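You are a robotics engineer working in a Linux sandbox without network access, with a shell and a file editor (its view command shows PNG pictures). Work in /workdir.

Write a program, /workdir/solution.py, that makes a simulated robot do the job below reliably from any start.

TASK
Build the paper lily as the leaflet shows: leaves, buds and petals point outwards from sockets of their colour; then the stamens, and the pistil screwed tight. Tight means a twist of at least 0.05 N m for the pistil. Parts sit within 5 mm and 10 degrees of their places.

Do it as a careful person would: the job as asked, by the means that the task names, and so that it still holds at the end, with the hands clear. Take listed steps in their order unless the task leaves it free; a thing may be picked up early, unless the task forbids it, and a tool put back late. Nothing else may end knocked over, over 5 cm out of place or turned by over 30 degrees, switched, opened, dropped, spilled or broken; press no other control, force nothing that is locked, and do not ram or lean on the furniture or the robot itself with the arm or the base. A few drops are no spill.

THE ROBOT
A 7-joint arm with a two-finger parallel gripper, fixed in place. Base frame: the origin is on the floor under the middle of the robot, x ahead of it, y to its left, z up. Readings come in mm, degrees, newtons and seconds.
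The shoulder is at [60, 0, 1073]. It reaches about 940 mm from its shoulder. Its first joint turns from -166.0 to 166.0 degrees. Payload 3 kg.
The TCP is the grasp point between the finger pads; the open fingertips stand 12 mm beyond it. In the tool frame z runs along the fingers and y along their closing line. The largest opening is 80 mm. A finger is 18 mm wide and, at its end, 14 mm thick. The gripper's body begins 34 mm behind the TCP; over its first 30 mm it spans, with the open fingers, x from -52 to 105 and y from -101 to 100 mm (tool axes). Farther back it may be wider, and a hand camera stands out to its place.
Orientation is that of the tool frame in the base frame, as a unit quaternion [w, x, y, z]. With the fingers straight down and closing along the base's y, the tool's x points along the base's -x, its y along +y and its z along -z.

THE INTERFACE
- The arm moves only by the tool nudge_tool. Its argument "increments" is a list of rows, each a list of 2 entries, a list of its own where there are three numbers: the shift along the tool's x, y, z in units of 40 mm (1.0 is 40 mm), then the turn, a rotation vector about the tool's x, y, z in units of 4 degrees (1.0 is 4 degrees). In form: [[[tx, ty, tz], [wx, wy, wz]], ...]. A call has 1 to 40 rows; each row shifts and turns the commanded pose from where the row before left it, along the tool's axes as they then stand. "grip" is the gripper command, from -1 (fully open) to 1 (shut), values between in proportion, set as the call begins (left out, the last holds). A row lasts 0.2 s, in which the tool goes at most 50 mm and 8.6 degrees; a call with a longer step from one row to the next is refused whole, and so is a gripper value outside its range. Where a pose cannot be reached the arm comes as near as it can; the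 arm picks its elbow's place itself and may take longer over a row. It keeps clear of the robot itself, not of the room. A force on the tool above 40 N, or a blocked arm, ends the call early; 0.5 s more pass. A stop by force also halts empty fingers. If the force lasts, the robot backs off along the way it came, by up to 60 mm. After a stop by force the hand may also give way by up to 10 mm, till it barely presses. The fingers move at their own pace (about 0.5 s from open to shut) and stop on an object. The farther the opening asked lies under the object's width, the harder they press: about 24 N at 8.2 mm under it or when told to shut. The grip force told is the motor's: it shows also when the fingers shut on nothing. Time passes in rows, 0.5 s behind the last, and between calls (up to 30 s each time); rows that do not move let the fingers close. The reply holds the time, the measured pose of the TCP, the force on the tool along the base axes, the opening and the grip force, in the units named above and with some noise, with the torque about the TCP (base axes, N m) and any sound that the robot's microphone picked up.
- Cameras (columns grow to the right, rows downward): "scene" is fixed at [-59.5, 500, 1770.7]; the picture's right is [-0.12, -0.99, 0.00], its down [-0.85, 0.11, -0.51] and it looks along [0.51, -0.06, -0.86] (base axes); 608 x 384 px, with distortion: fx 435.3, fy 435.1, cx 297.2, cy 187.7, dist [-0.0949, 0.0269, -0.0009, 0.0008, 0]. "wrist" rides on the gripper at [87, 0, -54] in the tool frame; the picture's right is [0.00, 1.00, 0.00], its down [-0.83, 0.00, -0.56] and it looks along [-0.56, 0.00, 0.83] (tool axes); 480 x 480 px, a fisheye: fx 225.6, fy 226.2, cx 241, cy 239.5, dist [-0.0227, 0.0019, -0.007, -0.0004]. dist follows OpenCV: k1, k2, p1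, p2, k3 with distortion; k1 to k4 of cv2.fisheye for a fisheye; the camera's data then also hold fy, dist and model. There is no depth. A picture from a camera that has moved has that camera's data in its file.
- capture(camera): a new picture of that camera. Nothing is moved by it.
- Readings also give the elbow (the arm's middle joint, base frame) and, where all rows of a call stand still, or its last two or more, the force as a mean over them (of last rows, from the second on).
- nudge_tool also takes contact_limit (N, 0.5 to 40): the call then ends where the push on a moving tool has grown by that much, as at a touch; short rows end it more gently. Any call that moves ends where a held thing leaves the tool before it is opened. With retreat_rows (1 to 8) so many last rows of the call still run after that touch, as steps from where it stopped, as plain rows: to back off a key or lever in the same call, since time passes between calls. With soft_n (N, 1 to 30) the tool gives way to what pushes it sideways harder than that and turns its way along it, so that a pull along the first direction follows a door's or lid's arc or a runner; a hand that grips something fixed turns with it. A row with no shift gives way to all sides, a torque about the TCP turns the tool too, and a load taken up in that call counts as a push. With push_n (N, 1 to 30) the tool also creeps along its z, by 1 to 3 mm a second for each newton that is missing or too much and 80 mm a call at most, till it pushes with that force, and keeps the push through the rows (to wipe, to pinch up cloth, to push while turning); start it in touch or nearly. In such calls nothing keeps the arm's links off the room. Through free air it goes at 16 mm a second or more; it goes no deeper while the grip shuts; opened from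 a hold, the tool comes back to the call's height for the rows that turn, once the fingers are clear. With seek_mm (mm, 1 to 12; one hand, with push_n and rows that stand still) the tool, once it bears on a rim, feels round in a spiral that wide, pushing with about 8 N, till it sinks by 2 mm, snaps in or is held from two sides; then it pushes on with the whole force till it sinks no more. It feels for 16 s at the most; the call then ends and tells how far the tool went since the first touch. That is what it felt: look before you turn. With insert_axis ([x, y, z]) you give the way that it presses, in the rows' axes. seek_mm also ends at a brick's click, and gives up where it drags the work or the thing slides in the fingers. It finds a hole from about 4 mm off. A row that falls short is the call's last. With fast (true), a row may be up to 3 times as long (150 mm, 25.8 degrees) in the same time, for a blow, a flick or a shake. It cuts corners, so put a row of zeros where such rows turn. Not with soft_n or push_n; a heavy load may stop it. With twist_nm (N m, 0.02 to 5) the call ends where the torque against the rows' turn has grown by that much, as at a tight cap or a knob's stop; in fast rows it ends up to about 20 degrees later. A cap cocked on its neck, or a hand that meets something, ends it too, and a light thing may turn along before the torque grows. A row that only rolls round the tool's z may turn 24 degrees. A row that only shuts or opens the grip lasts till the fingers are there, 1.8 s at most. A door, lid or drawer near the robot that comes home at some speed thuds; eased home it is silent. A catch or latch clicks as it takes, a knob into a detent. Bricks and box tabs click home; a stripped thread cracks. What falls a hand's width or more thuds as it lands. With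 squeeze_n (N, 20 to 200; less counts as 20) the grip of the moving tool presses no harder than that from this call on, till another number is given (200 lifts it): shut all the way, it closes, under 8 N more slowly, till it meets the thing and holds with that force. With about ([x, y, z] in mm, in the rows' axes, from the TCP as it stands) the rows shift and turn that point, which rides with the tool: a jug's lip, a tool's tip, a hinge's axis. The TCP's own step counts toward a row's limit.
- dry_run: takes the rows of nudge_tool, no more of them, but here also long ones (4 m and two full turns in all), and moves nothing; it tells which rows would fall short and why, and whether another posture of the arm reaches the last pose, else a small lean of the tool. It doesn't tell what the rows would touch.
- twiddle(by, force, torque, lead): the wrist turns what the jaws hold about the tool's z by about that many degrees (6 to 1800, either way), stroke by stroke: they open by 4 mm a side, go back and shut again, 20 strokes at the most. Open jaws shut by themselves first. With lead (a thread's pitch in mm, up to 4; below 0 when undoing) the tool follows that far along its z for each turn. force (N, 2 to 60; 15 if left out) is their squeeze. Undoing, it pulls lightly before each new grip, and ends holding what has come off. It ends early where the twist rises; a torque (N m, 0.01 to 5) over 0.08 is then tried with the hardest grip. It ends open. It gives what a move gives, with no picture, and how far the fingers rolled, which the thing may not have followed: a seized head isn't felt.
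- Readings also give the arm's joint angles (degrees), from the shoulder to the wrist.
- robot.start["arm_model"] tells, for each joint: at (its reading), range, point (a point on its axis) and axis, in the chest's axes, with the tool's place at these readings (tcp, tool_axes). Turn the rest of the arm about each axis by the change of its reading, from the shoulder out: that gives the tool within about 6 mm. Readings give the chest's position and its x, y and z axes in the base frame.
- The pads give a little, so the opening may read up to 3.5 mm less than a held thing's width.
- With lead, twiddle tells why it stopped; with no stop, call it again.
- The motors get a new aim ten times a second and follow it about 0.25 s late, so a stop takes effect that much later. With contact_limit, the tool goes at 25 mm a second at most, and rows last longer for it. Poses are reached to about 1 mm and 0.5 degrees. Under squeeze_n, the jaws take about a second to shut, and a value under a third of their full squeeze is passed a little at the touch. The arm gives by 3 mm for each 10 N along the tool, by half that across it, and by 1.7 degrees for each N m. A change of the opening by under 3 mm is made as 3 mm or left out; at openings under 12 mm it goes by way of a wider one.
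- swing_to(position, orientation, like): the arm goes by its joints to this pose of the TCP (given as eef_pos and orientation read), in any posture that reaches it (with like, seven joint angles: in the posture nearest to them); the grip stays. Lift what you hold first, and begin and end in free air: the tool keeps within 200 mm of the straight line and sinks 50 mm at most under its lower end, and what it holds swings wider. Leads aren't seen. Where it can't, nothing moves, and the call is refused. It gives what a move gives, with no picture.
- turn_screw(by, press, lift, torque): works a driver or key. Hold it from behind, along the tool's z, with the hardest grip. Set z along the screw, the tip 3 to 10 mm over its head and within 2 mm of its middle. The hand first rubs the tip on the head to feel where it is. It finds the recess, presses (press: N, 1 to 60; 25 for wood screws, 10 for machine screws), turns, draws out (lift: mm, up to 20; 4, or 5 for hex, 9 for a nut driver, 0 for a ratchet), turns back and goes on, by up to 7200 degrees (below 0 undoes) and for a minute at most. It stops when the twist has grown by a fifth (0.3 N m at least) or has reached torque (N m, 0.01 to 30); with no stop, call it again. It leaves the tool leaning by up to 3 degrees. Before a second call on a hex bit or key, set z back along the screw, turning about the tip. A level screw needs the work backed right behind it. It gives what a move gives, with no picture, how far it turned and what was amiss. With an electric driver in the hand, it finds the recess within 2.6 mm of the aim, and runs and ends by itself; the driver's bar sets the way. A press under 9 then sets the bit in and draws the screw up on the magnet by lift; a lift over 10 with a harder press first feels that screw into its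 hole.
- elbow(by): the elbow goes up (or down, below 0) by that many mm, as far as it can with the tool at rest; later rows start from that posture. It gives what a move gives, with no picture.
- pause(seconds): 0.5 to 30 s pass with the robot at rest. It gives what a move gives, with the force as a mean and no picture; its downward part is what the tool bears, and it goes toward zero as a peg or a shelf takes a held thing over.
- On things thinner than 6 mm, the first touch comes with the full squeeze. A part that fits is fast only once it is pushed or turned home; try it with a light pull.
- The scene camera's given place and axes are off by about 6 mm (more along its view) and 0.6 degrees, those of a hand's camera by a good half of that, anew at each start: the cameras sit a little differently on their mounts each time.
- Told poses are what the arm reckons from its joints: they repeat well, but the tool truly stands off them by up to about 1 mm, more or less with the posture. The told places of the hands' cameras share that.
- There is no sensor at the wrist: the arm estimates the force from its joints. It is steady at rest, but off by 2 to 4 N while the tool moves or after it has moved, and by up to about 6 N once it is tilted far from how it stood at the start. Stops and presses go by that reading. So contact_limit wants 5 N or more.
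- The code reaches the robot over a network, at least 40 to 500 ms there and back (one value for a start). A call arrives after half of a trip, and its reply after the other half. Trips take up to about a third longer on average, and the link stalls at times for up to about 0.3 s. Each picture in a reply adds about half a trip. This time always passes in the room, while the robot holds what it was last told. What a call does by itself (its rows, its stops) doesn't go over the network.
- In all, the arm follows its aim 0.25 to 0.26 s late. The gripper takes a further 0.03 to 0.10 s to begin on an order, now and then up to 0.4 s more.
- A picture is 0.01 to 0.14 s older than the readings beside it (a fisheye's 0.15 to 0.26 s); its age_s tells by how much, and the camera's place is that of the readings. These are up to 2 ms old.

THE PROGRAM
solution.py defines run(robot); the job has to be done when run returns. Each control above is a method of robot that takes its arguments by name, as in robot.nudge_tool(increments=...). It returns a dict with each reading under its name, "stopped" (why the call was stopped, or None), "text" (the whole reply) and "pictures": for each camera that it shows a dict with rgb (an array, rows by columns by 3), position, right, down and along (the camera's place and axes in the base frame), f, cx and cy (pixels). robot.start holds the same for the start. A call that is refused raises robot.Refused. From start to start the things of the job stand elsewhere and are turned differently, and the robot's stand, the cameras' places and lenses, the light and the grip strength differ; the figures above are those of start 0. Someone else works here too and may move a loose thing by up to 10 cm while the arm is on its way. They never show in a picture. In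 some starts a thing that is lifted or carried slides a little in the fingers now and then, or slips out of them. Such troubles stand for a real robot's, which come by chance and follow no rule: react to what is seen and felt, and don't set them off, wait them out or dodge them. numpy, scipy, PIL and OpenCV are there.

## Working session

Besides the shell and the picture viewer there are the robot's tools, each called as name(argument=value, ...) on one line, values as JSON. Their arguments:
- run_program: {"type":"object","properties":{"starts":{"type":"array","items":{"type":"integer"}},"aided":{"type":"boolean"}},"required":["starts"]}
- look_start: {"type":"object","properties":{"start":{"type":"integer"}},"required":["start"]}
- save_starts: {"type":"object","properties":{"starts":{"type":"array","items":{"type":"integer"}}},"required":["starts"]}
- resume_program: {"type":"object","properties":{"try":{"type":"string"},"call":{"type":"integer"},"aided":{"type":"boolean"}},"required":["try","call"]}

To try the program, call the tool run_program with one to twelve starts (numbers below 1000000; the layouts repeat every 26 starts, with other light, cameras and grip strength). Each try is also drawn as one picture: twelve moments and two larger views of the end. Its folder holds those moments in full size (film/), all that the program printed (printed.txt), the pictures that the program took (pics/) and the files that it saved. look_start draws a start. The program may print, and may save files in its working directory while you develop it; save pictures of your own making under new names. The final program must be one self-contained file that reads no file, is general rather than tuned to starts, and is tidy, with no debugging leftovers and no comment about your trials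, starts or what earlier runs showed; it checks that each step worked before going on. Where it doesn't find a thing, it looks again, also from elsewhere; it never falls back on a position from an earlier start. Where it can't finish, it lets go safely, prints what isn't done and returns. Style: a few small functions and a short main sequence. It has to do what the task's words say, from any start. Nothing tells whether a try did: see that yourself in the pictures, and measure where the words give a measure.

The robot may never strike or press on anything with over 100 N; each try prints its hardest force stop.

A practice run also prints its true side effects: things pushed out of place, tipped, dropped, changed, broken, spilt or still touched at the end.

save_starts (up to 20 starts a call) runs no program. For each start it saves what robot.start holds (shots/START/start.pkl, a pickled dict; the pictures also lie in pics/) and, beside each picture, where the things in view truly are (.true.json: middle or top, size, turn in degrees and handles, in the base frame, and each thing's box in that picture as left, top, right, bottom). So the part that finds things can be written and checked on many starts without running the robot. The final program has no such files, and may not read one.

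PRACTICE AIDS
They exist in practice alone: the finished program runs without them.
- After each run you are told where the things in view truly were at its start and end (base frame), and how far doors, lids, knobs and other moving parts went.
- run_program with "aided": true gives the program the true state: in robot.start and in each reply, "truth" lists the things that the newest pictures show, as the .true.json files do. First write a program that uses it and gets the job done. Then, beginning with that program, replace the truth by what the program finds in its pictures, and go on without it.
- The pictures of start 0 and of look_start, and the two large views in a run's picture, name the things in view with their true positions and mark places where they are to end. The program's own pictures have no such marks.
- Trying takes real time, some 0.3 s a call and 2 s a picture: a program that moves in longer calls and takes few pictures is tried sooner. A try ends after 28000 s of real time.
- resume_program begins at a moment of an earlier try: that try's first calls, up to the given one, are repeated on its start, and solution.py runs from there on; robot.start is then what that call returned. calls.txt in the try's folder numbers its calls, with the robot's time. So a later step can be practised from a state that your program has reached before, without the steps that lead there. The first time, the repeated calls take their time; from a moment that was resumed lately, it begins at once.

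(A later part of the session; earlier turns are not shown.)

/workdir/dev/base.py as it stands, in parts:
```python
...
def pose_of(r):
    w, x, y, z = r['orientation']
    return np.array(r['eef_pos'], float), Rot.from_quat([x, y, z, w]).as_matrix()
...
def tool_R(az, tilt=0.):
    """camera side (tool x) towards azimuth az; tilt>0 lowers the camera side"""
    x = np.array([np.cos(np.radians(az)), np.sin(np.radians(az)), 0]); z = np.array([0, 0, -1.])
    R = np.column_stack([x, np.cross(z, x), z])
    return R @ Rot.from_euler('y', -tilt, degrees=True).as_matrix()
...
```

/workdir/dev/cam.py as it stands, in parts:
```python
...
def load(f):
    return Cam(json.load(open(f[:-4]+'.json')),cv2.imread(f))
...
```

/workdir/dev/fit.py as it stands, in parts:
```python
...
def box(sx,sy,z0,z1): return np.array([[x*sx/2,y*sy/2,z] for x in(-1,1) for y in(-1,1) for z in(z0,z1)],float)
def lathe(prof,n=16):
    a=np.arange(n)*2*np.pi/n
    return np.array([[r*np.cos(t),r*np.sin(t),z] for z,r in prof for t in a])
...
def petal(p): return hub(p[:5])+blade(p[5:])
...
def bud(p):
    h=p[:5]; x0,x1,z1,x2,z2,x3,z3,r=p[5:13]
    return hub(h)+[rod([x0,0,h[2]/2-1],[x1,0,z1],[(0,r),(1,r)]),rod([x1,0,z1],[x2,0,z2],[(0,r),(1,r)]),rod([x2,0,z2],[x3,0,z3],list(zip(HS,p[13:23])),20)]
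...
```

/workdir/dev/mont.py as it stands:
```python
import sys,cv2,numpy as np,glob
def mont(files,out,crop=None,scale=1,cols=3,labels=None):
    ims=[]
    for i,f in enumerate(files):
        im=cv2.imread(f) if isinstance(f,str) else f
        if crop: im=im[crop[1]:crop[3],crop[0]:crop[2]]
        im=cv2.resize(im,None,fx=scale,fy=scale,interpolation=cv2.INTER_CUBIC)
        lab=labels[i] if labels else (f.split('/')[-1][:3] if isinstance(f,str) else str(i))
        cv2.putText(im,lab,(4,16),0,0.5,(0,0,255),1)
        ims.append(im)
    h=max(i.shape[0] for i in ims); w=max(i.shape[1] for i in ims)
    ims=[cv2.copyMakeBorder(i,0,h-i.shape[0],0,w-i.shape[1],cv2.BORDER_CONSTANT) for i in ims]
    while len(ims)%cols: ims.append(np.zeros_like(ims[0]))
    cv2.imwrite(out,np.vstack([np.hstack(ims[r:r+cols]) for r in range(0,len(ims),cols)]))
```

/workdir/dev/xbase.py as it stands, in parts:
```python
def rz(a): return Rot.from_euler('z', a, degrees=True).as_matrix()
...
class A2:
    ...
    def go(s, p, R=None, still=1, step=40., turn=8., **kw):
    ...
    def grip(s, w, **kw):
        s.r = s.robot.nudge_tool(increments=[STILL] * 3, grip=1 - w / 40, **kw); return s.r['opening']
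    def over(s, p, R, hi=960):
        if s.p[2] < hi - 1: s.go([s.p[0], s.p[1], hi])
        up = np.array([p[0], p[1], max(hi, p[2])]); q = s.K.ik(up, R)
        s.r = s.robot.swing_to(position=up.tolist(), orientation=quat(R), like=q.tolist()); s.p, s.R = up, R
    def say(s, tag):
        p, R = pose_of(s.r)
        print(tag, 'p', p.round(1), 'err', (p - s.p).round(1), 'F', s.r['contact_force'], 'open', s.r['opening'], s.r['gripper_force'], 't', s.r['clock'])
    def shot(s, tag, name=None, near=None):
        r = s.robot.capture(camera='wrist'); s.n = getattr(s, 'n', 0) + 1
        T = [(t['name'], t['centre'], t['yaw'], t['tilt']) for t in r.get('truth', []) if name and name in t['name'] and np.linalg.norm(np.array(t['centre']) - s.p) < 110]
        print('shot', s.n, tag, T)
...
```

View /workdir/tmp/a.png

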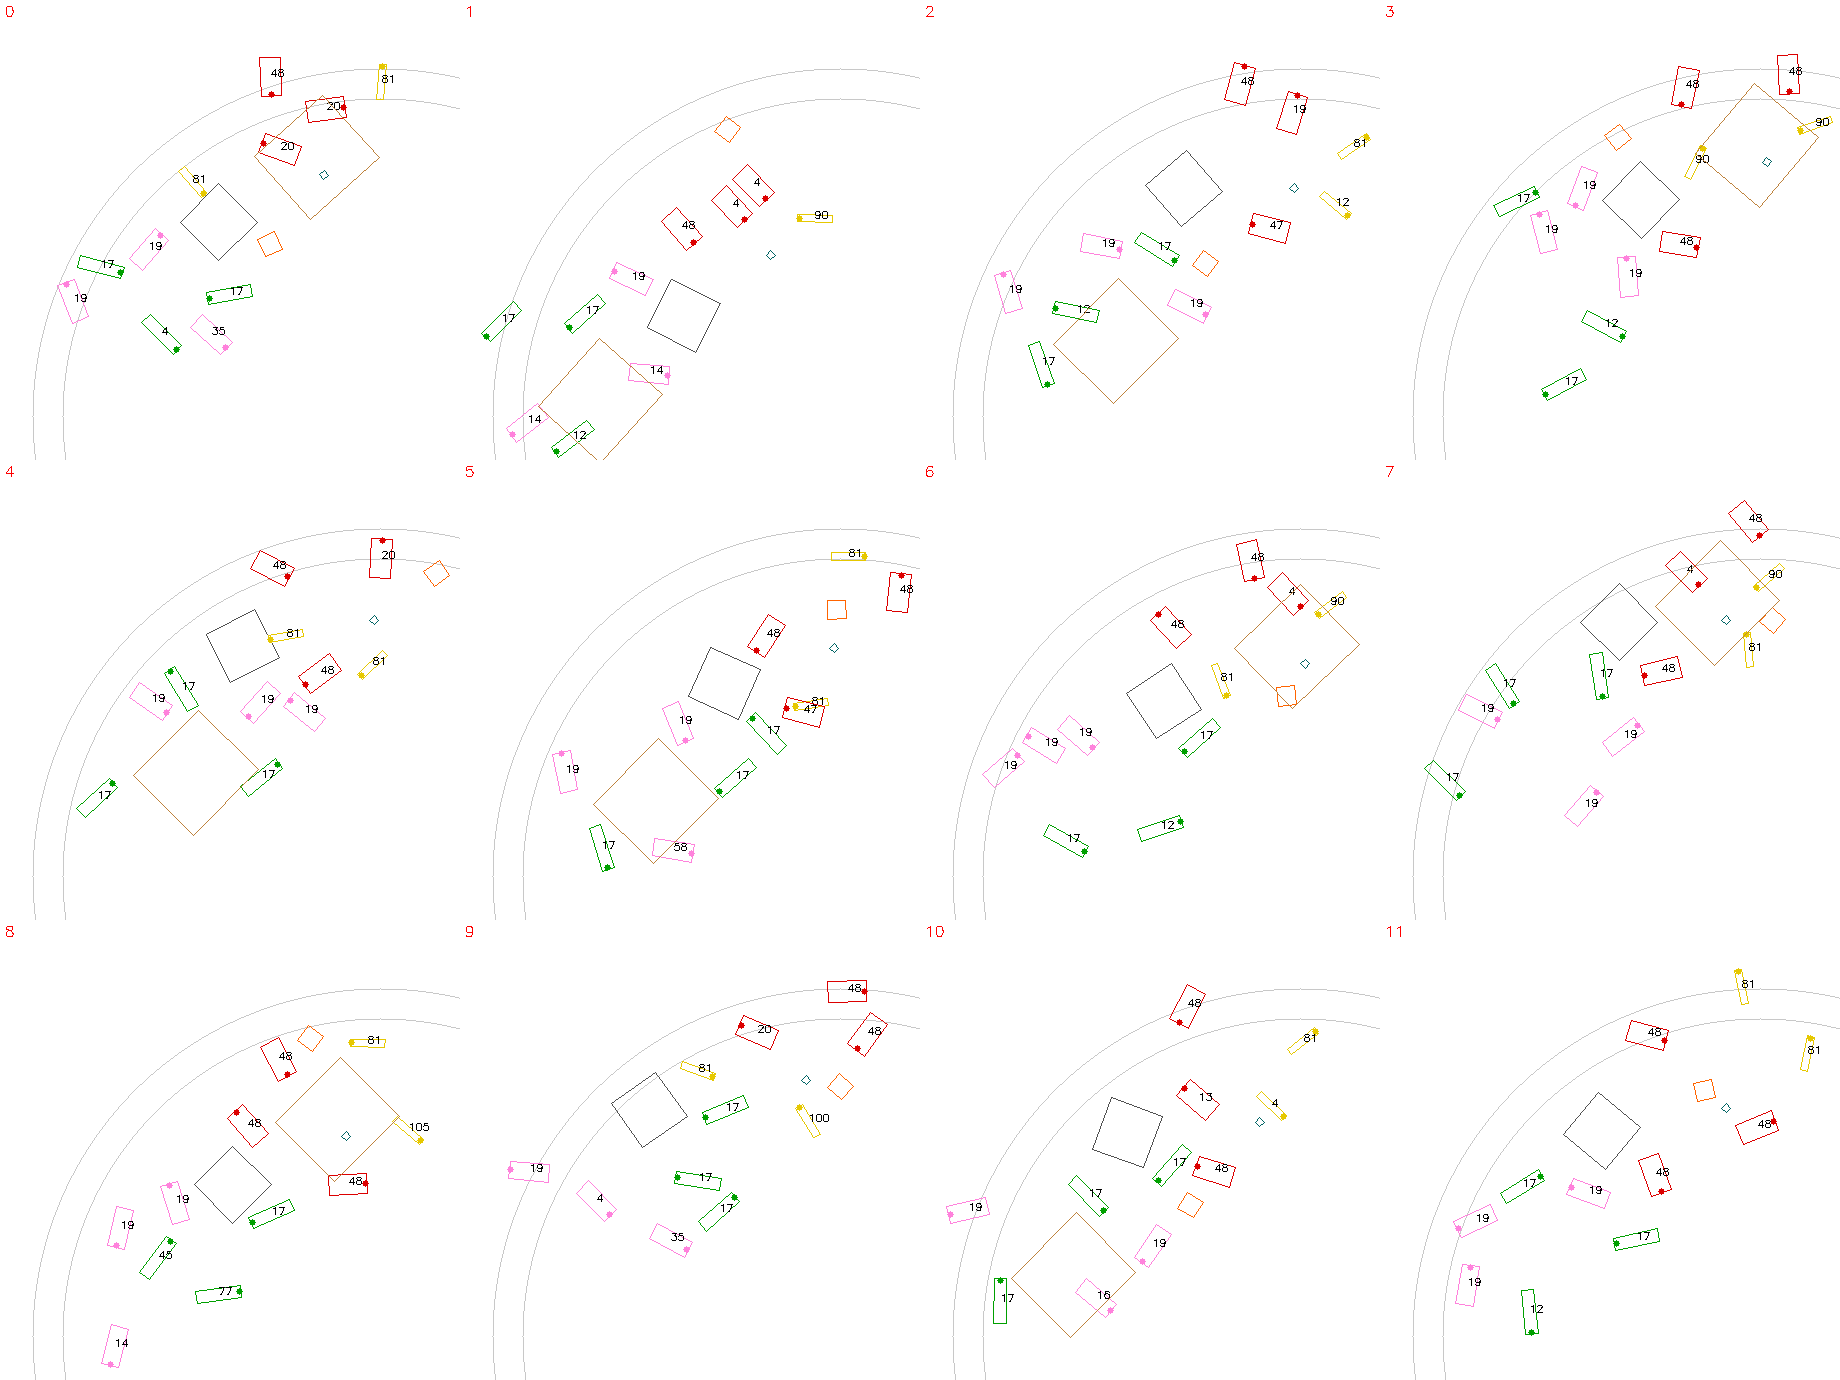

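```bash
cd /workdir; cat > tmp/t3.py <<'E'
from fit import *
import pickle
from scipy.spatial import ConvexHull
M=pickle.load(open('tmp/M.pkl','rb')); print(M.keys())
def ypr(*a): return Rot.from_euler('ZYX', a, degrees=True).as_matrix()
def samples(pcs,sp=1.2):
    out=[]
    for p in pcs:
        tris=[p[[0,1,2]],p[[1,2,3]]] if len(p)==4 else p[ConvexHull(p).simplices]
        for a,b,c in tris:
            n=int(max(np.linalg.norm(b-a),np.linalg.norm(c-a),np.linalg.norm(c-b))/sp)+1
            i,j=np.mgrid[:n+1,:n+1].reshape(2,-1); k=i+j<=n
            out.append(a+np.outer(i[k]/n,b-a)+np.outer(j[k]/n,c-a))
    P=np.vstack(out); return P[np.unique(np.round(P/sp*1.5).astype(int),axis=0,return_index=True)[1]]
def prism(xz,y0,y1): return np.array([[x,y,z] for x,z in xz for y in(y0,y1)],float)
def hand(w):
    f=np.array([[x,y+w/2,z] for x in(-9,9) for y,z in((0,12.2),(14,12.2),(0,-6),(14.5,-6))],float)
    g=np.array([[x,y+w/2,z] for x in(-10,10) for y,z in((4,-6),(14.5,-6),(8,-35),(27,-35),(26,-22))],float)
    H=[f,f*[1,-1,1],g,g*[1,-1,1],prism([(-21,-34.7),(21,-34.7),(28,-60),(-28,-60),(28,-100),(-28,-100)],-102,102),prism([(-52,-45),(-25,-45),(-52,-82),(-25,-82)],-17,17),
      prism([(100,-53),(116,-72),(93,-87),(77,-68)],-15,15),prism([(25,-92),(80,-67),(88,-82),(25,-110)],-6,6)]
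    return H,[np.unique(ConvexHull(h).equations.round(5),axis=0) for h in H]
def clear(H,p,R,P):
    q=(P-p)@R; q=q[np.linalg.norm(q,axis=1)<170]
    return np.array([(q@E[:,:3].T+E[:,3]).max(1).min() for E in H[1]])
def at(P,az,r,z,pitch=0): return (P@ypr(0,pitch,0).T+[r,0,z])@ypr(az,0,0).T
st=[lathe([(88,28),(94,28)],32),lathe([(22,5.6),(90,5.6)]),lathe([(94,7.5),(113,7.5)]),lathe([(113,2.7),(138,2.7)])]
for az in(90,210,330): st+=[at(box(11.3,11.3,94,106.5),az,21,0),at(box(11.3,11.3,94,113),az+60,18,0),at(box(11.3,11.3,22,33.5),az,48,0)]
ST=samples(st); parts={k:samples(bud(v[0]) if k=='bud' else petal(v[0])) for k,v in M.items()}
Rz=np.array([[1,0,0],[0,-1,0],[0,0,-1.]])
if __name__=='__main__':
  P=np.vstack([ST]+[at(parts['pink'],az,21,109.6,4) for az in(90,210)]); blade_=parts['red'][(parts['red'][:,0]>4.5)]
  for m in (0,15,20,25):
    w=8.6*np.cos(np.radians(m))+6.2*np.sin(np.radians(m)); H=hand(w)
    for side in(0,180):
      for lean in(-20,-10,0,10,20):
        Rg=ypr(0,0,m)@ypr(0,lean,0)@ypr(side,0,0)@Rz; best=None
        for gx in np.arange(-8.5,8.6,.5):
            g=np.array([gx,0,9.3]); 
            if clear(H,-Rg@g,Rg,blade_).min()<1.2: continue
            for h in np.arange(0,11,.5):
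                Rs=ypr(150,0,0); c=clear(H,Rs@([18,0,116.1+h]-Rg@g),Rs@Rg,P)
                if c.min()>0: break
            if best is None or h<best[0]: best=(h,gx,c.round(0))
        print('mismatch',m,'camera',['out','in'][side>0],'lean',lean,best)
E
./py tmp/t3.py
```

```text
dict_keys(['leaf', 'pink', 'red', 'bud'])
mismatch 0 camera out lean -20 (np.float64(4.5), np.float64(5.0), array([ 0.,  0.,  5.,  5., 21., 31., 85., 84.]))
mismatch 0 camera out lean -10 (np.float64(2.5), np.float64(5.5), array([ 0.,  0.,  5.,  5., 21., 32., 76., 78.]))
mismatch 0 camera out lean 0 (np.float64(0.0), np.float64(6.0), array([ 0.,  0.,  5.,  5., 22., 32., 68., 70.]))
mismatch 0 camera out lean 10 (np.float64(0.0), np.float64(8.0), array([ 0.,  0.,  5.,  5., 25., 35., 63., 64.]))
mismatch 0 camera out lean 20 (np.float64(0.0), np.float64(8.0), array([ 0.,  0.,  5.,  5., 20., 39., 60., 60.]))
mismatch 0 camera in lean -20 (np.float64(4.5), np.float64(-5.0), array([ 0.,  0.,  5.,  5., 21., 32., 82., 78.]))
mismatch 0 camera in lean -10 (np.float64(2.5), np.float64(-6.5), array([ 0.,  0.,  5.,  5., 21., 32., 82., 78.]))
mismatch 0 camera in lean 0 (np.float64(0.0), np.float64(-8.5), array([ 0.,  0.,  5.,  5., 22., 32., 82., 78.]))
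mismatch 0 camera in lean 10 (np.float64(0.0), np.float64(-8.5), array([ 0.,  0.,  5.,  5., 25., 34., 83., 80.]))
mismatch 0 camera in lean 20 (np.float64(0.0), np.float64(-8.5), array([ 0.,  0.,  5.,  5., 20., 30., 85., 83.]))
mismatch 15 camera out lean -20 (np.float64(10.5), np.float64(5.5), array([ 1., -0.,  6.,  3., 22., 37., 71., 74.]))
mismatch 15 camera out lean -10 (np.float64(10.5), np.float64(5.5), array([ 2., -0.,  7.,  3., 20., 39., 65., 68.]))
mismatch 15 camera out lean 0 (np.float64(5.0), np.float64(6.0), array([ 0.,  1.,  7.,  2., 12., 36., 57., 58.]))
mismatch 15 camera out lean 10 (np.float64(4.0), np.float64(7.0), array([ 0.,  1.,  8.,  2.,  8., 36., 53., 54.]))
mismatch 15 camera out lean 20 (np.float64(3.5), np.float64(8.0), array([ 0.,  1.,  7.,  4.,  4., 35., 51., 51.]))
mismatch 15 camera in lean -20 (np.float64(10.5), np.float64(-8.5), array([-0.,  1.,  3.,  6., 22., 37., 87., 84.]))
mismatch 15 camera in lean -10 (np.float64(10.5), np.float64(-8.5), array([-1.,  1.,  3.,  7., 20., 39., 89., 85.]))
mismatch 15 camera in lean 0 (np.float64(5.0), np.float64(-6.5), array([ 0.,  0.,  2.,  7., 12., 32., 85., 79.]))
mismatch 15 camera in lean 10 (np.float64(4.0), np.float64(-8.5), array([ 0.,  0.,  2.,  8.,  8., 27., 84., 77.]))
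mismatch 15 camera in lean 20 None
mismatch 20 camera out lean -20 (np.float64(10.5), np.float64(5.5), array([ 0., -1.,  6.,  3., 16., 36., 64., 68.]))
mismatch 20 camera out lean -10 (np.float64(10.5), np.float64(5.5), array([ 2., -0.,  7.,  2., 13., 36., 59., 62.]))
mismatch 20 camera out lean 0 (np.float64(6.5), np.float64(6.0), array([ 0.,  0.,  8.,  2.,  6., 34., 53., 55.]))
mismatch 20 camera out lean 10 (np.float64(5.5), np.float64(7.0), array([ 0.,  1.,  8.,  3.,  2., 33., 50., 51.]))
mismatch 20 camera out lean 20 (np.float64(7.5), np.float64(8.0), array([ 2.,  1.,  9.,  7.,  0., 34., 50., 50.]))
mismatch 20 camera in lean -20 (np.float64(10.5), np.float64(-8.5), array([-1.,  0.,  3.,  6., 16., 36., 86., 84.]))
mismatch 20 camera in lean -10 (np.float64(10.5), np.float64(-8.5), array([-1.,  0.,  2.,  7., 13., 36., 89., 81.]))
mismatch 20 camera in lean 0 (np.float64(6.5), np.float64(-6.0), array([ 0.,  0.,  2.,  8.,  6., 29., 82., 74.]))
mismatch 20 camera in lean 10 (np.float64(5.5), np.float64(-8.0), array([ 0.,  0.,  3.,  9.,  2., 25., 79., 72.]))
mismatch 20 camera in lean 20 None
mismatch 25 camera out lean -20 (np.float64(10.5), np.float64(5.5), array([-0., -1.,  7.,  2., 10., 32., 58., 62.]))
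mismatch 25 camera out lean -10 (np.float64(10.5), np.float64(5.5), array([ 1., -0.,  8.,  3.,  6., 33., 54., 58.]))
mismatch 25 camera out lean 0 (np.float64(8.0), np.float64(5.5), array([ 0.,  1.,  8.,  3.,  1., 32., 50., 52.]))
mismatch 25 camera out lean 10 (np.float64(10.5), np.float64(7.0), array([ 2.,  1.,  9.,  7., -1., 34., 49., 51.]))
mismatch 25 camera out lean 20 (np.float64(10.5), np.float64(8.0), array([ 3.,  0.,  9., 10., -4., 33., 48., 49.]))
mismatch 25 camera in lean -20 (np.float64(10.5), np.float64(-8.5), array([-1., -0.,  2.,  7., 10., 32., 85., 80.]))
mismatch 25 camera in lean -10 (np.float64(10.5), np.float64(-8.5), array([-2.,  0.,  3.,  8.,  7., 33., 85., 77.]))
mismatch 25 camera in lean 0 (np.float64(8.0), np.float64(-6.0), array([ 0.,  0.,  3.,  8.,  1., 27., 79., 70.]))
mismatch 25 camera in lean 10 (np.float64(10.5), np.float64(-8.5), array([-0.,  2.,  7.,  9., -0., 25., 78., 70.]))
mismatch 25 camera in lean 20 None
```

```bash
cd /workdir; cat > dev/e8.py <<'E'
def run(robot):
    a = A2(robot); S = np.array([568., 431, 740]); yaw = 70
    # stand by its head: closing along 90/270
    a.grip(62)
    R = tool_R(yaw); p = S + rz(yaw) @ [0, 1.5, 108.5]
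    a.over(p, R); a.go(p + [0, 0, 25]); a.go(p, step=5, contact_limit=8); a.say('head'); a.shot('head', 'stand')
    a.grip(0); a.say('shut'); a.go(p + [0, 0, 12], step=4, still=3); a.say('lift'); print(a.r['mean force']); a.shot('lift', 'stand')
    yaw = 130; S = S + [-20, 60, 0]
    R = tool_R(yaw); p = S + rz(yaw) @ [0, 1.5, 108.5]
    a.go(p + [0, 0, 12], R, step=10, turn=5); a.go(p - [0, 0, 6], step=2, contact_limit=8); a.say('down'); a.grip(62); a.go(p + [0, 0, 60]); a.shot('left', 'stand')
    # stamen
    T = np.array([387., 273, 740]); R = tool_R(-122 + 90); p = T + [0, 0, 49.7 + 8]
    a.over(p, R); a.go(p + [0, 0, 25]); a.shot('stamen', 'stamen'); a.go(p, step=5, contact_limit=8); a.say('stamen')
    a.grip(0, squeeze_n=20); a.say('shut'); a.go(p + [0, 0, 60], still=3); a.say('up'); a.shot('up', 'stamen')
    p = S + [0, 0, 113 + 57.7]
    a.over(p + [0, 0, 30], R); a.go(p + [0, 0, 28], still=3); a.shot('over', 'stamen')
    for d in ([0, 0, 0], [1.5, 0, 0], [0, 1.5, 0], [-1.5, 0, 0], [0, -1.5, 0]):
        a.go(p + d + [0, 0, 28], still=2); r = a.go(p + d - [0, 0, 3], step=2, contact_limit=6); print(d, (pose_of(r)[0] - p).round(1))
        if pose_of(r)[0][2] - p[2] < 15: break
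    a.shot('on', 'stamen'); a.grip(62); a.go(a.p + [0, 0, 40], still=2); a.shot('left', 'stamen')
    # pistil
    a.grip(30); T = np.array([594., 101, 749]); R = tool_R(0); p = T + [0, 0, 64]
    a.over(p, R); a.go(p + [0, 0, 25], still=2); a.shot('pistil', 'pistil'); a.go(p, step=5, contact_limit=8)
    a.grip(0); a.say('shut'); a.go(p + [0, 0, 30], step=3, still=3); a.say('up'); a.shot('up', 'pistil')
    p = S + [0, 0, 138 + 64]; R = tool_R(45)
    a.over(p + [0, 0, 30], R, 1000); a.go(p + [0, 0, 4], still=3); a.shot('over', 'pistil')
    r = a.go(p - [0, 0, 15], step=1.5, contact_limit=6); print((pose_of(r)[0] - p).round(1)); a.shot('on', 'pistil')
    for k in range(3):
        a.r = robot.twiddle(by=720, force=15, torque=.08, lead=1.5); print(a.r['text']); a.p, a.R = pose_of(a.r); a.shot('tw', 'pistil')
    a.grip(30); a.go(a.p + [0, 0, 40], still=2); a.shot('left', 'pistil')
E
cat dev/base.py dev/xbase.py dev/e8.py > solution.py
```

```text
(no output)
```

run_program(starts=[10], aided=true)

```text
start 10: the program crashed; ended at 1 s after 1 calls; force stops 0; side effects: none; picture: runs/013_start10/film.png
truly, at the start (base frame, mm): flower stand middle [568.0, 431.0, 809.0], turned 70.0 degrees; paper leaf middle [410.0, 529.0, 745.0], turned 45.0 degrees; paper leaf middle [147.0, 749.0, 745.0], turned 179.0 degrees; paper leaf middle [487.0, 320.0, 745.0], turned -41.0 degrees; paper bud middle [635.0, 71.0, 773.0], turned 47.0 degrees; paper bud middle [797.0, -8.0, 747.0], turned 129.0 degrees; pink petal middle [285.0, 368.0, 745.0], turned -34.0 degrees; pink petal middle [374.0, 830.0, 745.0], turned -77.0 degrees; pink petal middle [154.0, 510.0, 751.0], turned 50.0 degrees; red petal middle [471.0, 214.0, 746.0], turned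 -107.0 degrees; red petal middle [650.0, 255.0, 756.0], turned -131.0 degrees; red petal middle [884.0, 281.0, 746.0], turned -27.0 degrees; stamen ring middle [387.0, 273.0, 766.0], turned -122.0 degrees; pistil middle [594.0, 101.0, 783.0], turned -133.0 degrees; peg board middle [212.0, 566.0, 750.0], turned -45.0 degrees
truly, at the end (base frame, mm): flower stand middle [568.0, 431.0, 809.0], turned 70.0 degrees; paper leaf middle [410.0, 529.0, 745.0], turned 45.0 degrees; paper leaf middle [147.0, 749.0, 745.0], turned 179.0 degrees; paper leaf middle [487.0, 320.0, 745.0], turned -41.0 degrees; paper bud middle [635.0, 71.0, 773.0], turned 47.0 degrees; paper bud middle [797.0, -8.0, 747.0], turned 129.0 degrees; pink petal middle [285.0, 368.0, 745.0], turned -34.0 degrees; pink petal middle [374.0, 830.0, 745.0], turned -77.0 degrees; pink petal middle [154.0, 510.0, 751.0], turned 50.0 degrees; red petal middle [471.0, 214.0, 746.0], turned -107.0 degrees; red petal middle [650.0, 255.0, 756.0], turned -131.0 degrees; red petal middle [884.0, 281.0, 746.0], turned -27.0 degrees; stamen ring middle [387.0, 273.0, 766.0], turned -122.0 degrees; pistil middle [594.0, 101.0, 783.0], turned -133.0 degrees; peg board middle [212.0, 566.0, 750.0], turned -45.0 degrees
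Traceback (most recent call last):
  File "solution.py", line 128, in run
    a.over(p, R); a.go(p + [0, 0, 25]); a.go(p, step=5, contact_limit=8); a.say('head'); a.shot('head', 'stand')
    ~~~~~~^^^^^^
  File "solution.py", line 111, in over
    s.r = s.robot.swing_to(position=up.tolist(), orientation=quat(R), like=q.tolist()); s.p, s.R = up, R
                                                                           ^^^^^^^^
AttributeError: 'NoneType' object has no attribute 'tolist'
```

```bash
cd /workdir; grep -v -e chest -e elbow -e "joint" runs/013_start10/printed.txt | cut -c1-260
```

```text
Traceback (most recent call last):
  File "solution.py", line 128, in run
    a.over(p, R); a.go(p + [0, 0, 25]); a.go(p, step=5, contact_limit=8); a.say('head'); a.shot('head', 'stand')
    ~~~~~~^^^^^^
  File "solution.py", line 111, in over
    s.r = s.robot.swing_to(position=up.tolist(), orientation=quat(R), like=q.tolist()); s.p, s.R = up, R
                                                                           ^^^^^^^^
AttributeError: 'NoneType' object has no attribute 'tolist'
```

```bash
cd /workdir; sed -i 's/R = tool_R(yaw); p = S/R = tool_R(yaw + 180); p = S/; s/R = tool_R(45)$/R = tool_R(225)/; s/R = tool_R(0); p = T/R = tool_R(180); p = T/; s/tool_R(-122 + 90)/tool_R(-122 + 30)/' dev/e8.py; cat dev/base.py dev/xbase.py dev/e8.py > solution.py
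```

```text
(no output)
```

run_program(starts=[10], aided=true)

```text
start 10: the program ran to its end; ended at 160 s after 55 calls; force stops 0; side effects: lily stamens on the floor; picture: runs/014_start10/film.png
truly, at the start (base frame, mm): flower stand middle [568.0, 431.0, 809.0], turned 70.0 degrees; paper leaf middle [410.0, 529.0, 745.0], turned 45.0 degrees; paper leaf middle [147.0, 749.0, 745.0], turned 179.0 degrees; paper leaf middle [487.0, 320.0, 745.0], turned -41.0 degrees; paper bud middle [635.0, 71.0, 773.0], turned 47.0 degrees; paper bud middle [797.0, -8.0, 747.0], turned 129.0 degrees; pink petal middle [285.0, 368.0, 745.0], turned -34.0 degrees; pink petal middle [374.0, 830.0, 745.0], turned -77.0 degrees; pink petal middle [154.0, 510.0, 751.0], turned 50.0 degrees; red petal middle [471.0, 214.0, 746.0], turned -107.0 degrees; red petal middle [650.0, 255.0, 756.0], turned -131.0 degrees; red petal middle [884.0, 281.0, 746.0], turned -27.0 degrees; stamen ring middle [387.0, 273.0, 766.0], turned -122.0 degrees; pistil middle [594.0, 101.0, 783.0], turned -133.0 degrees; peg board middle [212.0, 566.0, 750.0], turned -45.0 degrees
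truly, at the end (base frame, mm): flower stand middle [548.0, 491.0, 809.0], turned 130.0 degrees; paper leaf middle [410.0, 529.0, 745.0], turned 45.0 degrees; paper leaf middle [147.0, 749.0, 745.0], turned 179.0 degrees; paper leaf middle [487.0, 320.0, 745.0], turned -41.0 degrees; paper bud middle [635.0, 71.0, 773.0], turned 47.0 degrees; paper bud middle [797.0, -8.0, 747.0], turned 129.0 degrees; pink petal middle [285.0, 368.0, 745.0], turned -34.0 degrees; pink petal middle [374.0, 830.0, 745.0], turned -77.0 degrees; pink petal middle [154.0, 510.0, 751.0], turned 50.0 degrees; red petal middle [471.0, 214.0, 746.0], turned -107.0 degrees; red petal middle [650.0, 255.0, 756.0], turned -131.0 degrees; red petal middle [884.0, 281.0, 746.0], turned -27.0 degrees; pistil middle [548.0, 491.0, 902.0], turned -86.0 degrees; leaflet middle [647.0, 681.0, 873.0], turned -38.0 degrees; peg board middle [212.0, 566.0, 750.0], turned -45.0 degrees; peg board middle [636.0, 124.0, 750.0], turned -43.0 degrees
0.0 t 25.3
shut p [387.  273.  798.2] err [0.  0.  0.5] F [0.6, -1.0, 1.0] open 45.3 17.4 t 27.2
up p [387.3 273.1 857.7] err [0.3 0.1 0. ] F [-0.1, -2.4, 0.0] open 45.3 17.7 t 28.8
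shot 5 up [('stamen ring', [387.0, 273.0, 825.0], -122.0, 0)]
  STOP stopped in row 4: the held thing left the tool; the commanded pose is now the measured one
shot 6 over []
[0, 0, 0] [ 0.   0.2 -2.6]
shot 7 on []
shot 8 left []
shot 9 pistil [('pistil', [594.0, 101.0, 783.0], -133.0, 0)]
shut p [593.9 101.2 813. ] err [-0.1  0.2  0. ] F [0.3, -0.7, 0.5] open 15.2 20.0 t 52.5
up p [594.  101.1 843.2] err [0.  0.1 0.2] F [1.1, -1.1, -0.4] open 15.2 19.5 t 55.7
shot 10 up [('pistil', [594.0, 101.0, 813.0], -133.0, 0)]
shot 11 over [('pistil', [548.0, 491.0, 916.0], -88.0, 0)]
[-0.2 -0.8 -7. ]
shot 12 on [('pistil', [548.0, 491.0, 905.0], -88.0, 0)]
clock: 111.7
eef_pos: [548.3, 490.8, 931.7]
orientation: [0.004, -0.381, 0.925, 0.0]
contact_force: [1.6, -0.7, -0.5]
mean force: [1.62, -0.91, -0.49]
ft_torque: [0.07, 0.26, -0.06]
opening: 25.3
gripper_force: 0.0
joint angles: [36.0, 33.6, 11.0, 92.1, -7.6, 54.7, 4.8]
elbow: [247.0, 155.1, 1291.1]
chest position: [-0.0, 0.2, 1072.9]
chest axes: [[1.0, 0.0, 0.0], [0.0, 1.0, 0.0], [0.0, 0.0, 1.0]]
fingers rolled: 720.0
strokes: 6
shot 13 tw [('pistil', [548.0, 491.0, 903.0], -89.0, 0)]
clock: 146.0
eef_pos: [548.1, 490.7, 930.8]
orientation: [-0.005, 0.734, -0.679, 0.002]
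contact_force: [-0.5, -0.2, 0.2]
mean force: [-0.33, -0.17, 0.21]
ft_torque: [-0.08, 0.04, -0.17]
opening: 25.1
gripper_force: 0.0
joint angles: [27.4, 35.0, 21.5, 92.2, -15.1, 55.0, -40.5]
elbow: [263.0, 139.0, 1288.0]
chest position: [-0.0, 0.2, 1072.9]
chest axes: [[1.0, 0.0, 0.0], [0.0, 1.0, 0.0], [0.0, 0.0, 1.0]]
fingers rolled: 355.0
strokes: 5
stopped: the twist at the wrist rose to the torque asked for
shot 14 tw [('pistil', [548.0, 491.0, 902.0], -87.0, 0)]
clock: 157.5
eef_pos: [548.4, 491.3, 930.7]
orientation: [0.004, -0.683, 0.731, -0.001]
contact_force: [2.9, -0.8, 1.0]
mean force: [2.7, -0.82, 0.93]
ft_torque: [0.13, 0.32, -0.13]
opening: 25.3
gripper_force: 0.0
joint angles: [28.5, 34.9, 20.1, 91.9, -14.0, 55.1, -32.8]
elbow: [261.1, 142.1, 1288.1]
chest position: [-0.0, 0.2, 1072.9]
chest axes: [[1.0, 0.0, 0.0], [0.0, 1.0, 0.0], [0.0, 0.0, 1.0]]
fingers rolled: 2.0
strokes: 2
stopped: the twist at the wrist rose to the torque asked for
shot 15 tw [('pistil', [548.0, 491.0, 902.0], -86.0, 0)]
shot 16 left [('pistil', [548.0, 491.0, 902.0], -86.0, 0)]
```

```bash
cd /workdir; grep -v -e chest -e elbow -e "joint" runs/014_start10/printed.txt | cut -c1-260
```

```text
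head p [566.7 431.5 848.3] err [ 0.1 -0.  -0.2] F [0.3, -1.7, 0.2] open 62.0 0.1 t 6.9
shot 1 head [('flower stand', [568.0, 431.0, 809.0], 70.0, 0)]
shut p [566.7 431.5 848.3] err [ 0.1 -0.  -0.2] F [0.7, -1.4, 0.0] open 50.4 30.2 t 8.3
lift p [566.8 431.  859.9] err [ 0.2 -0.5 -0.6] F [1.4, -1.7, -8.5] open 50.4 30.6 t 10.1
[1.26, -1.98, -8.32]
shot 2 lift [('flower stand', [568.0, 431.0, 820.0], 70.0, 0)]
down p [547.  489.6 848.5] err [ 0.1 -0.4  0. ] F [1.6, -0.3, -7.4] open 50.4 30.3 t 15.7
shot 3 left [('flower stand', [548.0, 491.0, 809.0], 130.0, 0)]
shot 4 stamen [('stamen ring', [387.0, 273.0, 766.0], -122.0, 0)]
stamen p [387.1 273.  798.2] err [0.1 0.  0.5] F [0.4, -1.3, 0.9] open 62.3 0.0 t 25.3
shut p [387.  273.  798.2] err [0.  0.  0.5] F [0.6, -1.0, 1.0] open 45.3 17.4 t 27.2
up p [387.3 273.1 857.7] err [0.3 0.1 0. ] F [-0.1, -2.4, 0.0] open 45.3 17.7 t 28.8
shot 5 up [('stamen ring', [387.0, 273.0, 825.0], -122.0, 0)]
  STOP stopped in row 4: the held thing left the tool; the commanded pose is now the measured one
shot 6 over []
[0, 0, 0] [ 0.   0.2 -2.6]
shot 7 on []
shot 8 left []
shot 9 pistil [('pistil', [594.0, 101.0, 783.0], -133.0, 0)]
shut p [593.9 101.2 813. ] err [-0.1  0.2  0. ] F [0.3, -0.7, 0.5] open 15.2 20.0 t 52.5
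up p [594.  101.1 843.2] err [0.  0.1 0.2] F [1.1, -1.1, -0.4] open 15.2 19.5 t 55.7
shot 10 up [('pistil', [594.0, 101.0, 813.0], -133.0, 0)]
shot 11 over [('pistil', [548.0, 491.0, 916.0], -88.0, 0)]
[-0.2 -0.8 -7. ]
shot 12 on [('pistil', [548.0, 491.0, 905.0], -88.0, 0)]
clock: 111.7
eef_pos: [548.3, 490.8, 931.7]
orientation: [0.004, -0.381, 0.925, 0.0]
contact_force: [1.6, -0.7, -0.5]
mean force: [1.62, -0.91, -0.49]
ft_torque: [0.07, 0.26, -0.06]
opening: 25.3
gripper_force: 0.0
fingers rolled: 720.0
strokes: 6
shot 13 tw [('pistil', [548.0, 491.0, 903.0], -89.0, 0)]
clock: 146.0
eef_pos: [548.1, 490.7, 930.8]
orientation: [-0.005, 0.734, -0.679, 0.002]
contact_force: [-0.5, -0.2, 0.2]
mean force: [-0.33, -0.17, 0.21]
ft_torque: [-0.08, 0.04, -0.17]
opening: 25.1
gripper_force: 0.0
fingers rolled: 355.0
strokes: 5
stopped: the twist at the wrist rose to the torque asked for
shot 14 tw [('pistil', [548.0, 491.0, 902.0], -87.0, 0)]
clock: 157.5
eef_pos: [548.4, 491.3, 930.7]
orientation: [0.004, -0.683, 0.731, -0.001]
contact_force: [2.9, -0.8, 1.0]
mean force: [2.7, -0.82, 0.93]
ft_torque: [0.13, 0.32, -0.13]
opening: 25.3
gripper_force: 0.0
fingers rolled: 2.0
strokes: 2
stopped: the twist at the wrist rose to the torque asked for
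shot 15 tw [('pistil', [548.0, 491.0, 902.0], -86.0, 0)]
shot 16 left [('pistil', [548.0, 491.0, 902.0], -86.0, 0)]
```

```bash
cd /workdir; sed -n 14,30p runs/014_start10/calls.txt; ./py - <<'E'
from mont import *
f=sorted(glob.glob('runs/014_start10/pics/*wrist.png'))
print(f)
mont([f[4],f[5],f[9],f[11],f[12],f[14]],'tmp/a.png',crop=(140,190,340,410),scale=2.3,cols=3)
E
```

```text
14 19.5 s nudge_tool
15 21.9 s swing_to
16 23.4 s nudge_tool
17 23.5 s capture
18 25.3 s nudge_tool
19 27.2 s nudge_tool
20 28.8 s nudge_tool
21 28.8 s capture
22 30.2 s nudge_tool
23 32.6 s swing_to
24 34.0 s nudge_tool
25 34.0 s capture
26 35.2 s nudge_tool
27 39.1 s nudge_tool
28 39.2 s capture
29 40.8 s nudge_tool
30 41.9 s nudge_tool
['runs/014_start10/pics/000_wrist.png', 'runs/014_start10/pics/006_wrist.png', 'runs/014_start10/pics/009_wrist.png', 'runs/014_start10/pics/015_wrist.png', 'runs/014_start10/pics/020_wrist.png', 'runs/014_start10/pics/025_wrist.png', 'runs/014_start10/pics/030_wrist.png', 'runs/014_start10/pics/034_wrist.png', 'runs/014_start10/pics/037_wrist.png', 'runs/014_start10/pics/043_wrist.png', 'runs/014_start10/pics/048_wrist.png', 'runs/014_start10/pics/053_wrist.png', 'runs/014_start10/pics/056_wrist.png', 'runs/014_start10/pics/059_wrist.png', 'runs/014_start10/pics/062_wrist.png', 'runs/014_start10/pics/065_wrist.png', 'runs/014_start10/pics/068_wrist.png']
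```

View /workdir/tmp/a.png

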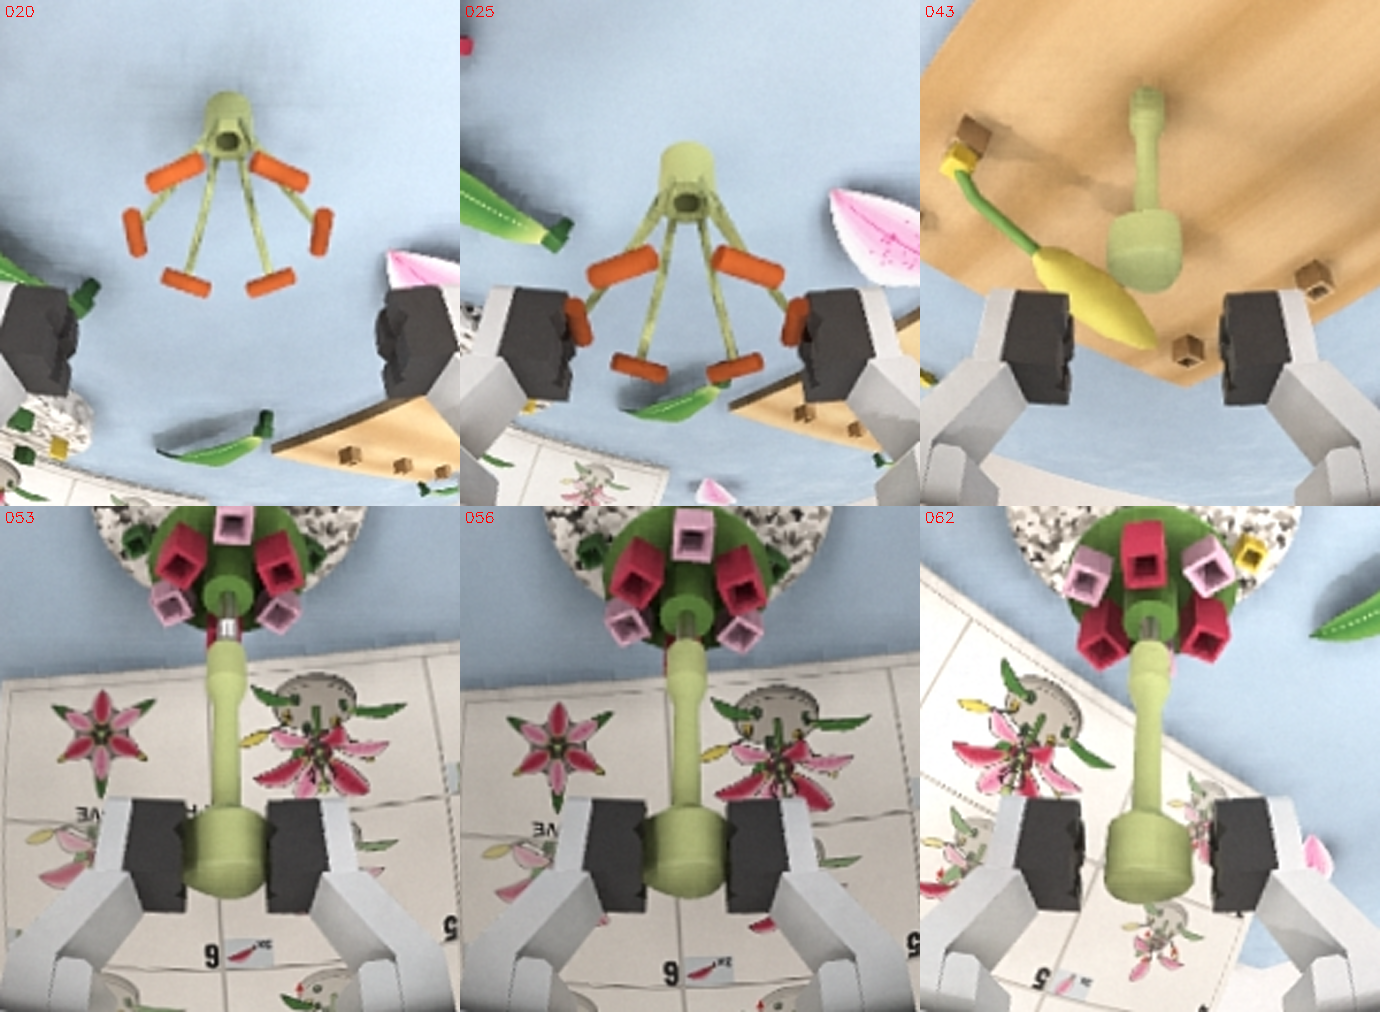

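```bash
cd /workdir; cat > dev/e9.py <<'E'
def run(robot):
    a = A2(robot)
    t = [t for t in robot.start['truth'] if 'stamen' in t['name']][0]; s = [t for t in robot.start['truth'] if 'stand' in t['name']][0]
    T = np.array(t['centre']) - [0, 0, 26]; S = np.array(s['centre']) - [0, 0, 69]
    az = t['yaw'] + 30; az += 60 * round((220 - az) / 60)
    R = tool_R(az); p = T + [0, 0, 49.7 + 8]
    a.grip(62); a.over(p, R); a.go(p + [0, 0, 25]); a.go(p, step=5, contact_limit=8); a.say('stamen')
    a.grip(0, squeeze_n=20); a.say('shut'); a.go(p + [0, 0, 30], still=3, step=10); a.say('up'); a.shot('up', 'stamen')
    for st in (15, 25, 40):
        a.go(p + [0, 0, 130], still=2, step=st); a.say(st); a.go(p + [0, 0, 30], still=2, step=st); a.shot(st, 'stamen')
    p = S + [0, 0, 113 + 57.7]
    a.go([a.p[0], a.p[1], 950], step=15); a.go([p[0], p[1], 950], step=15); a.go(p + [0, 0, 28], still=3, step=15); a.shot('over', 'stamen')
    for d in ([2.4, 0, 0], [1.6, 0, 0], [0, 1.6, 0], [-1.6, 0, 0], [0, -1.6, 0], [0, 0, 0]):
        a.go(p + d + [0, 0, 28], still=2, step=5); r = a.go(p + d - [0, 0, 3], step=2, contact_limit=6); print(d, (pose_of(r)[0] - p).round(1)); a.shot('on', 'stamen')
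    a.grip(62); a.go(a.p + [0, 0, 40], still=2); a.shot('left', 'stamen')
E
cat dev/base.py dev/xbase.py dev/e9.py > solution.py
```

```text
(no output)
```

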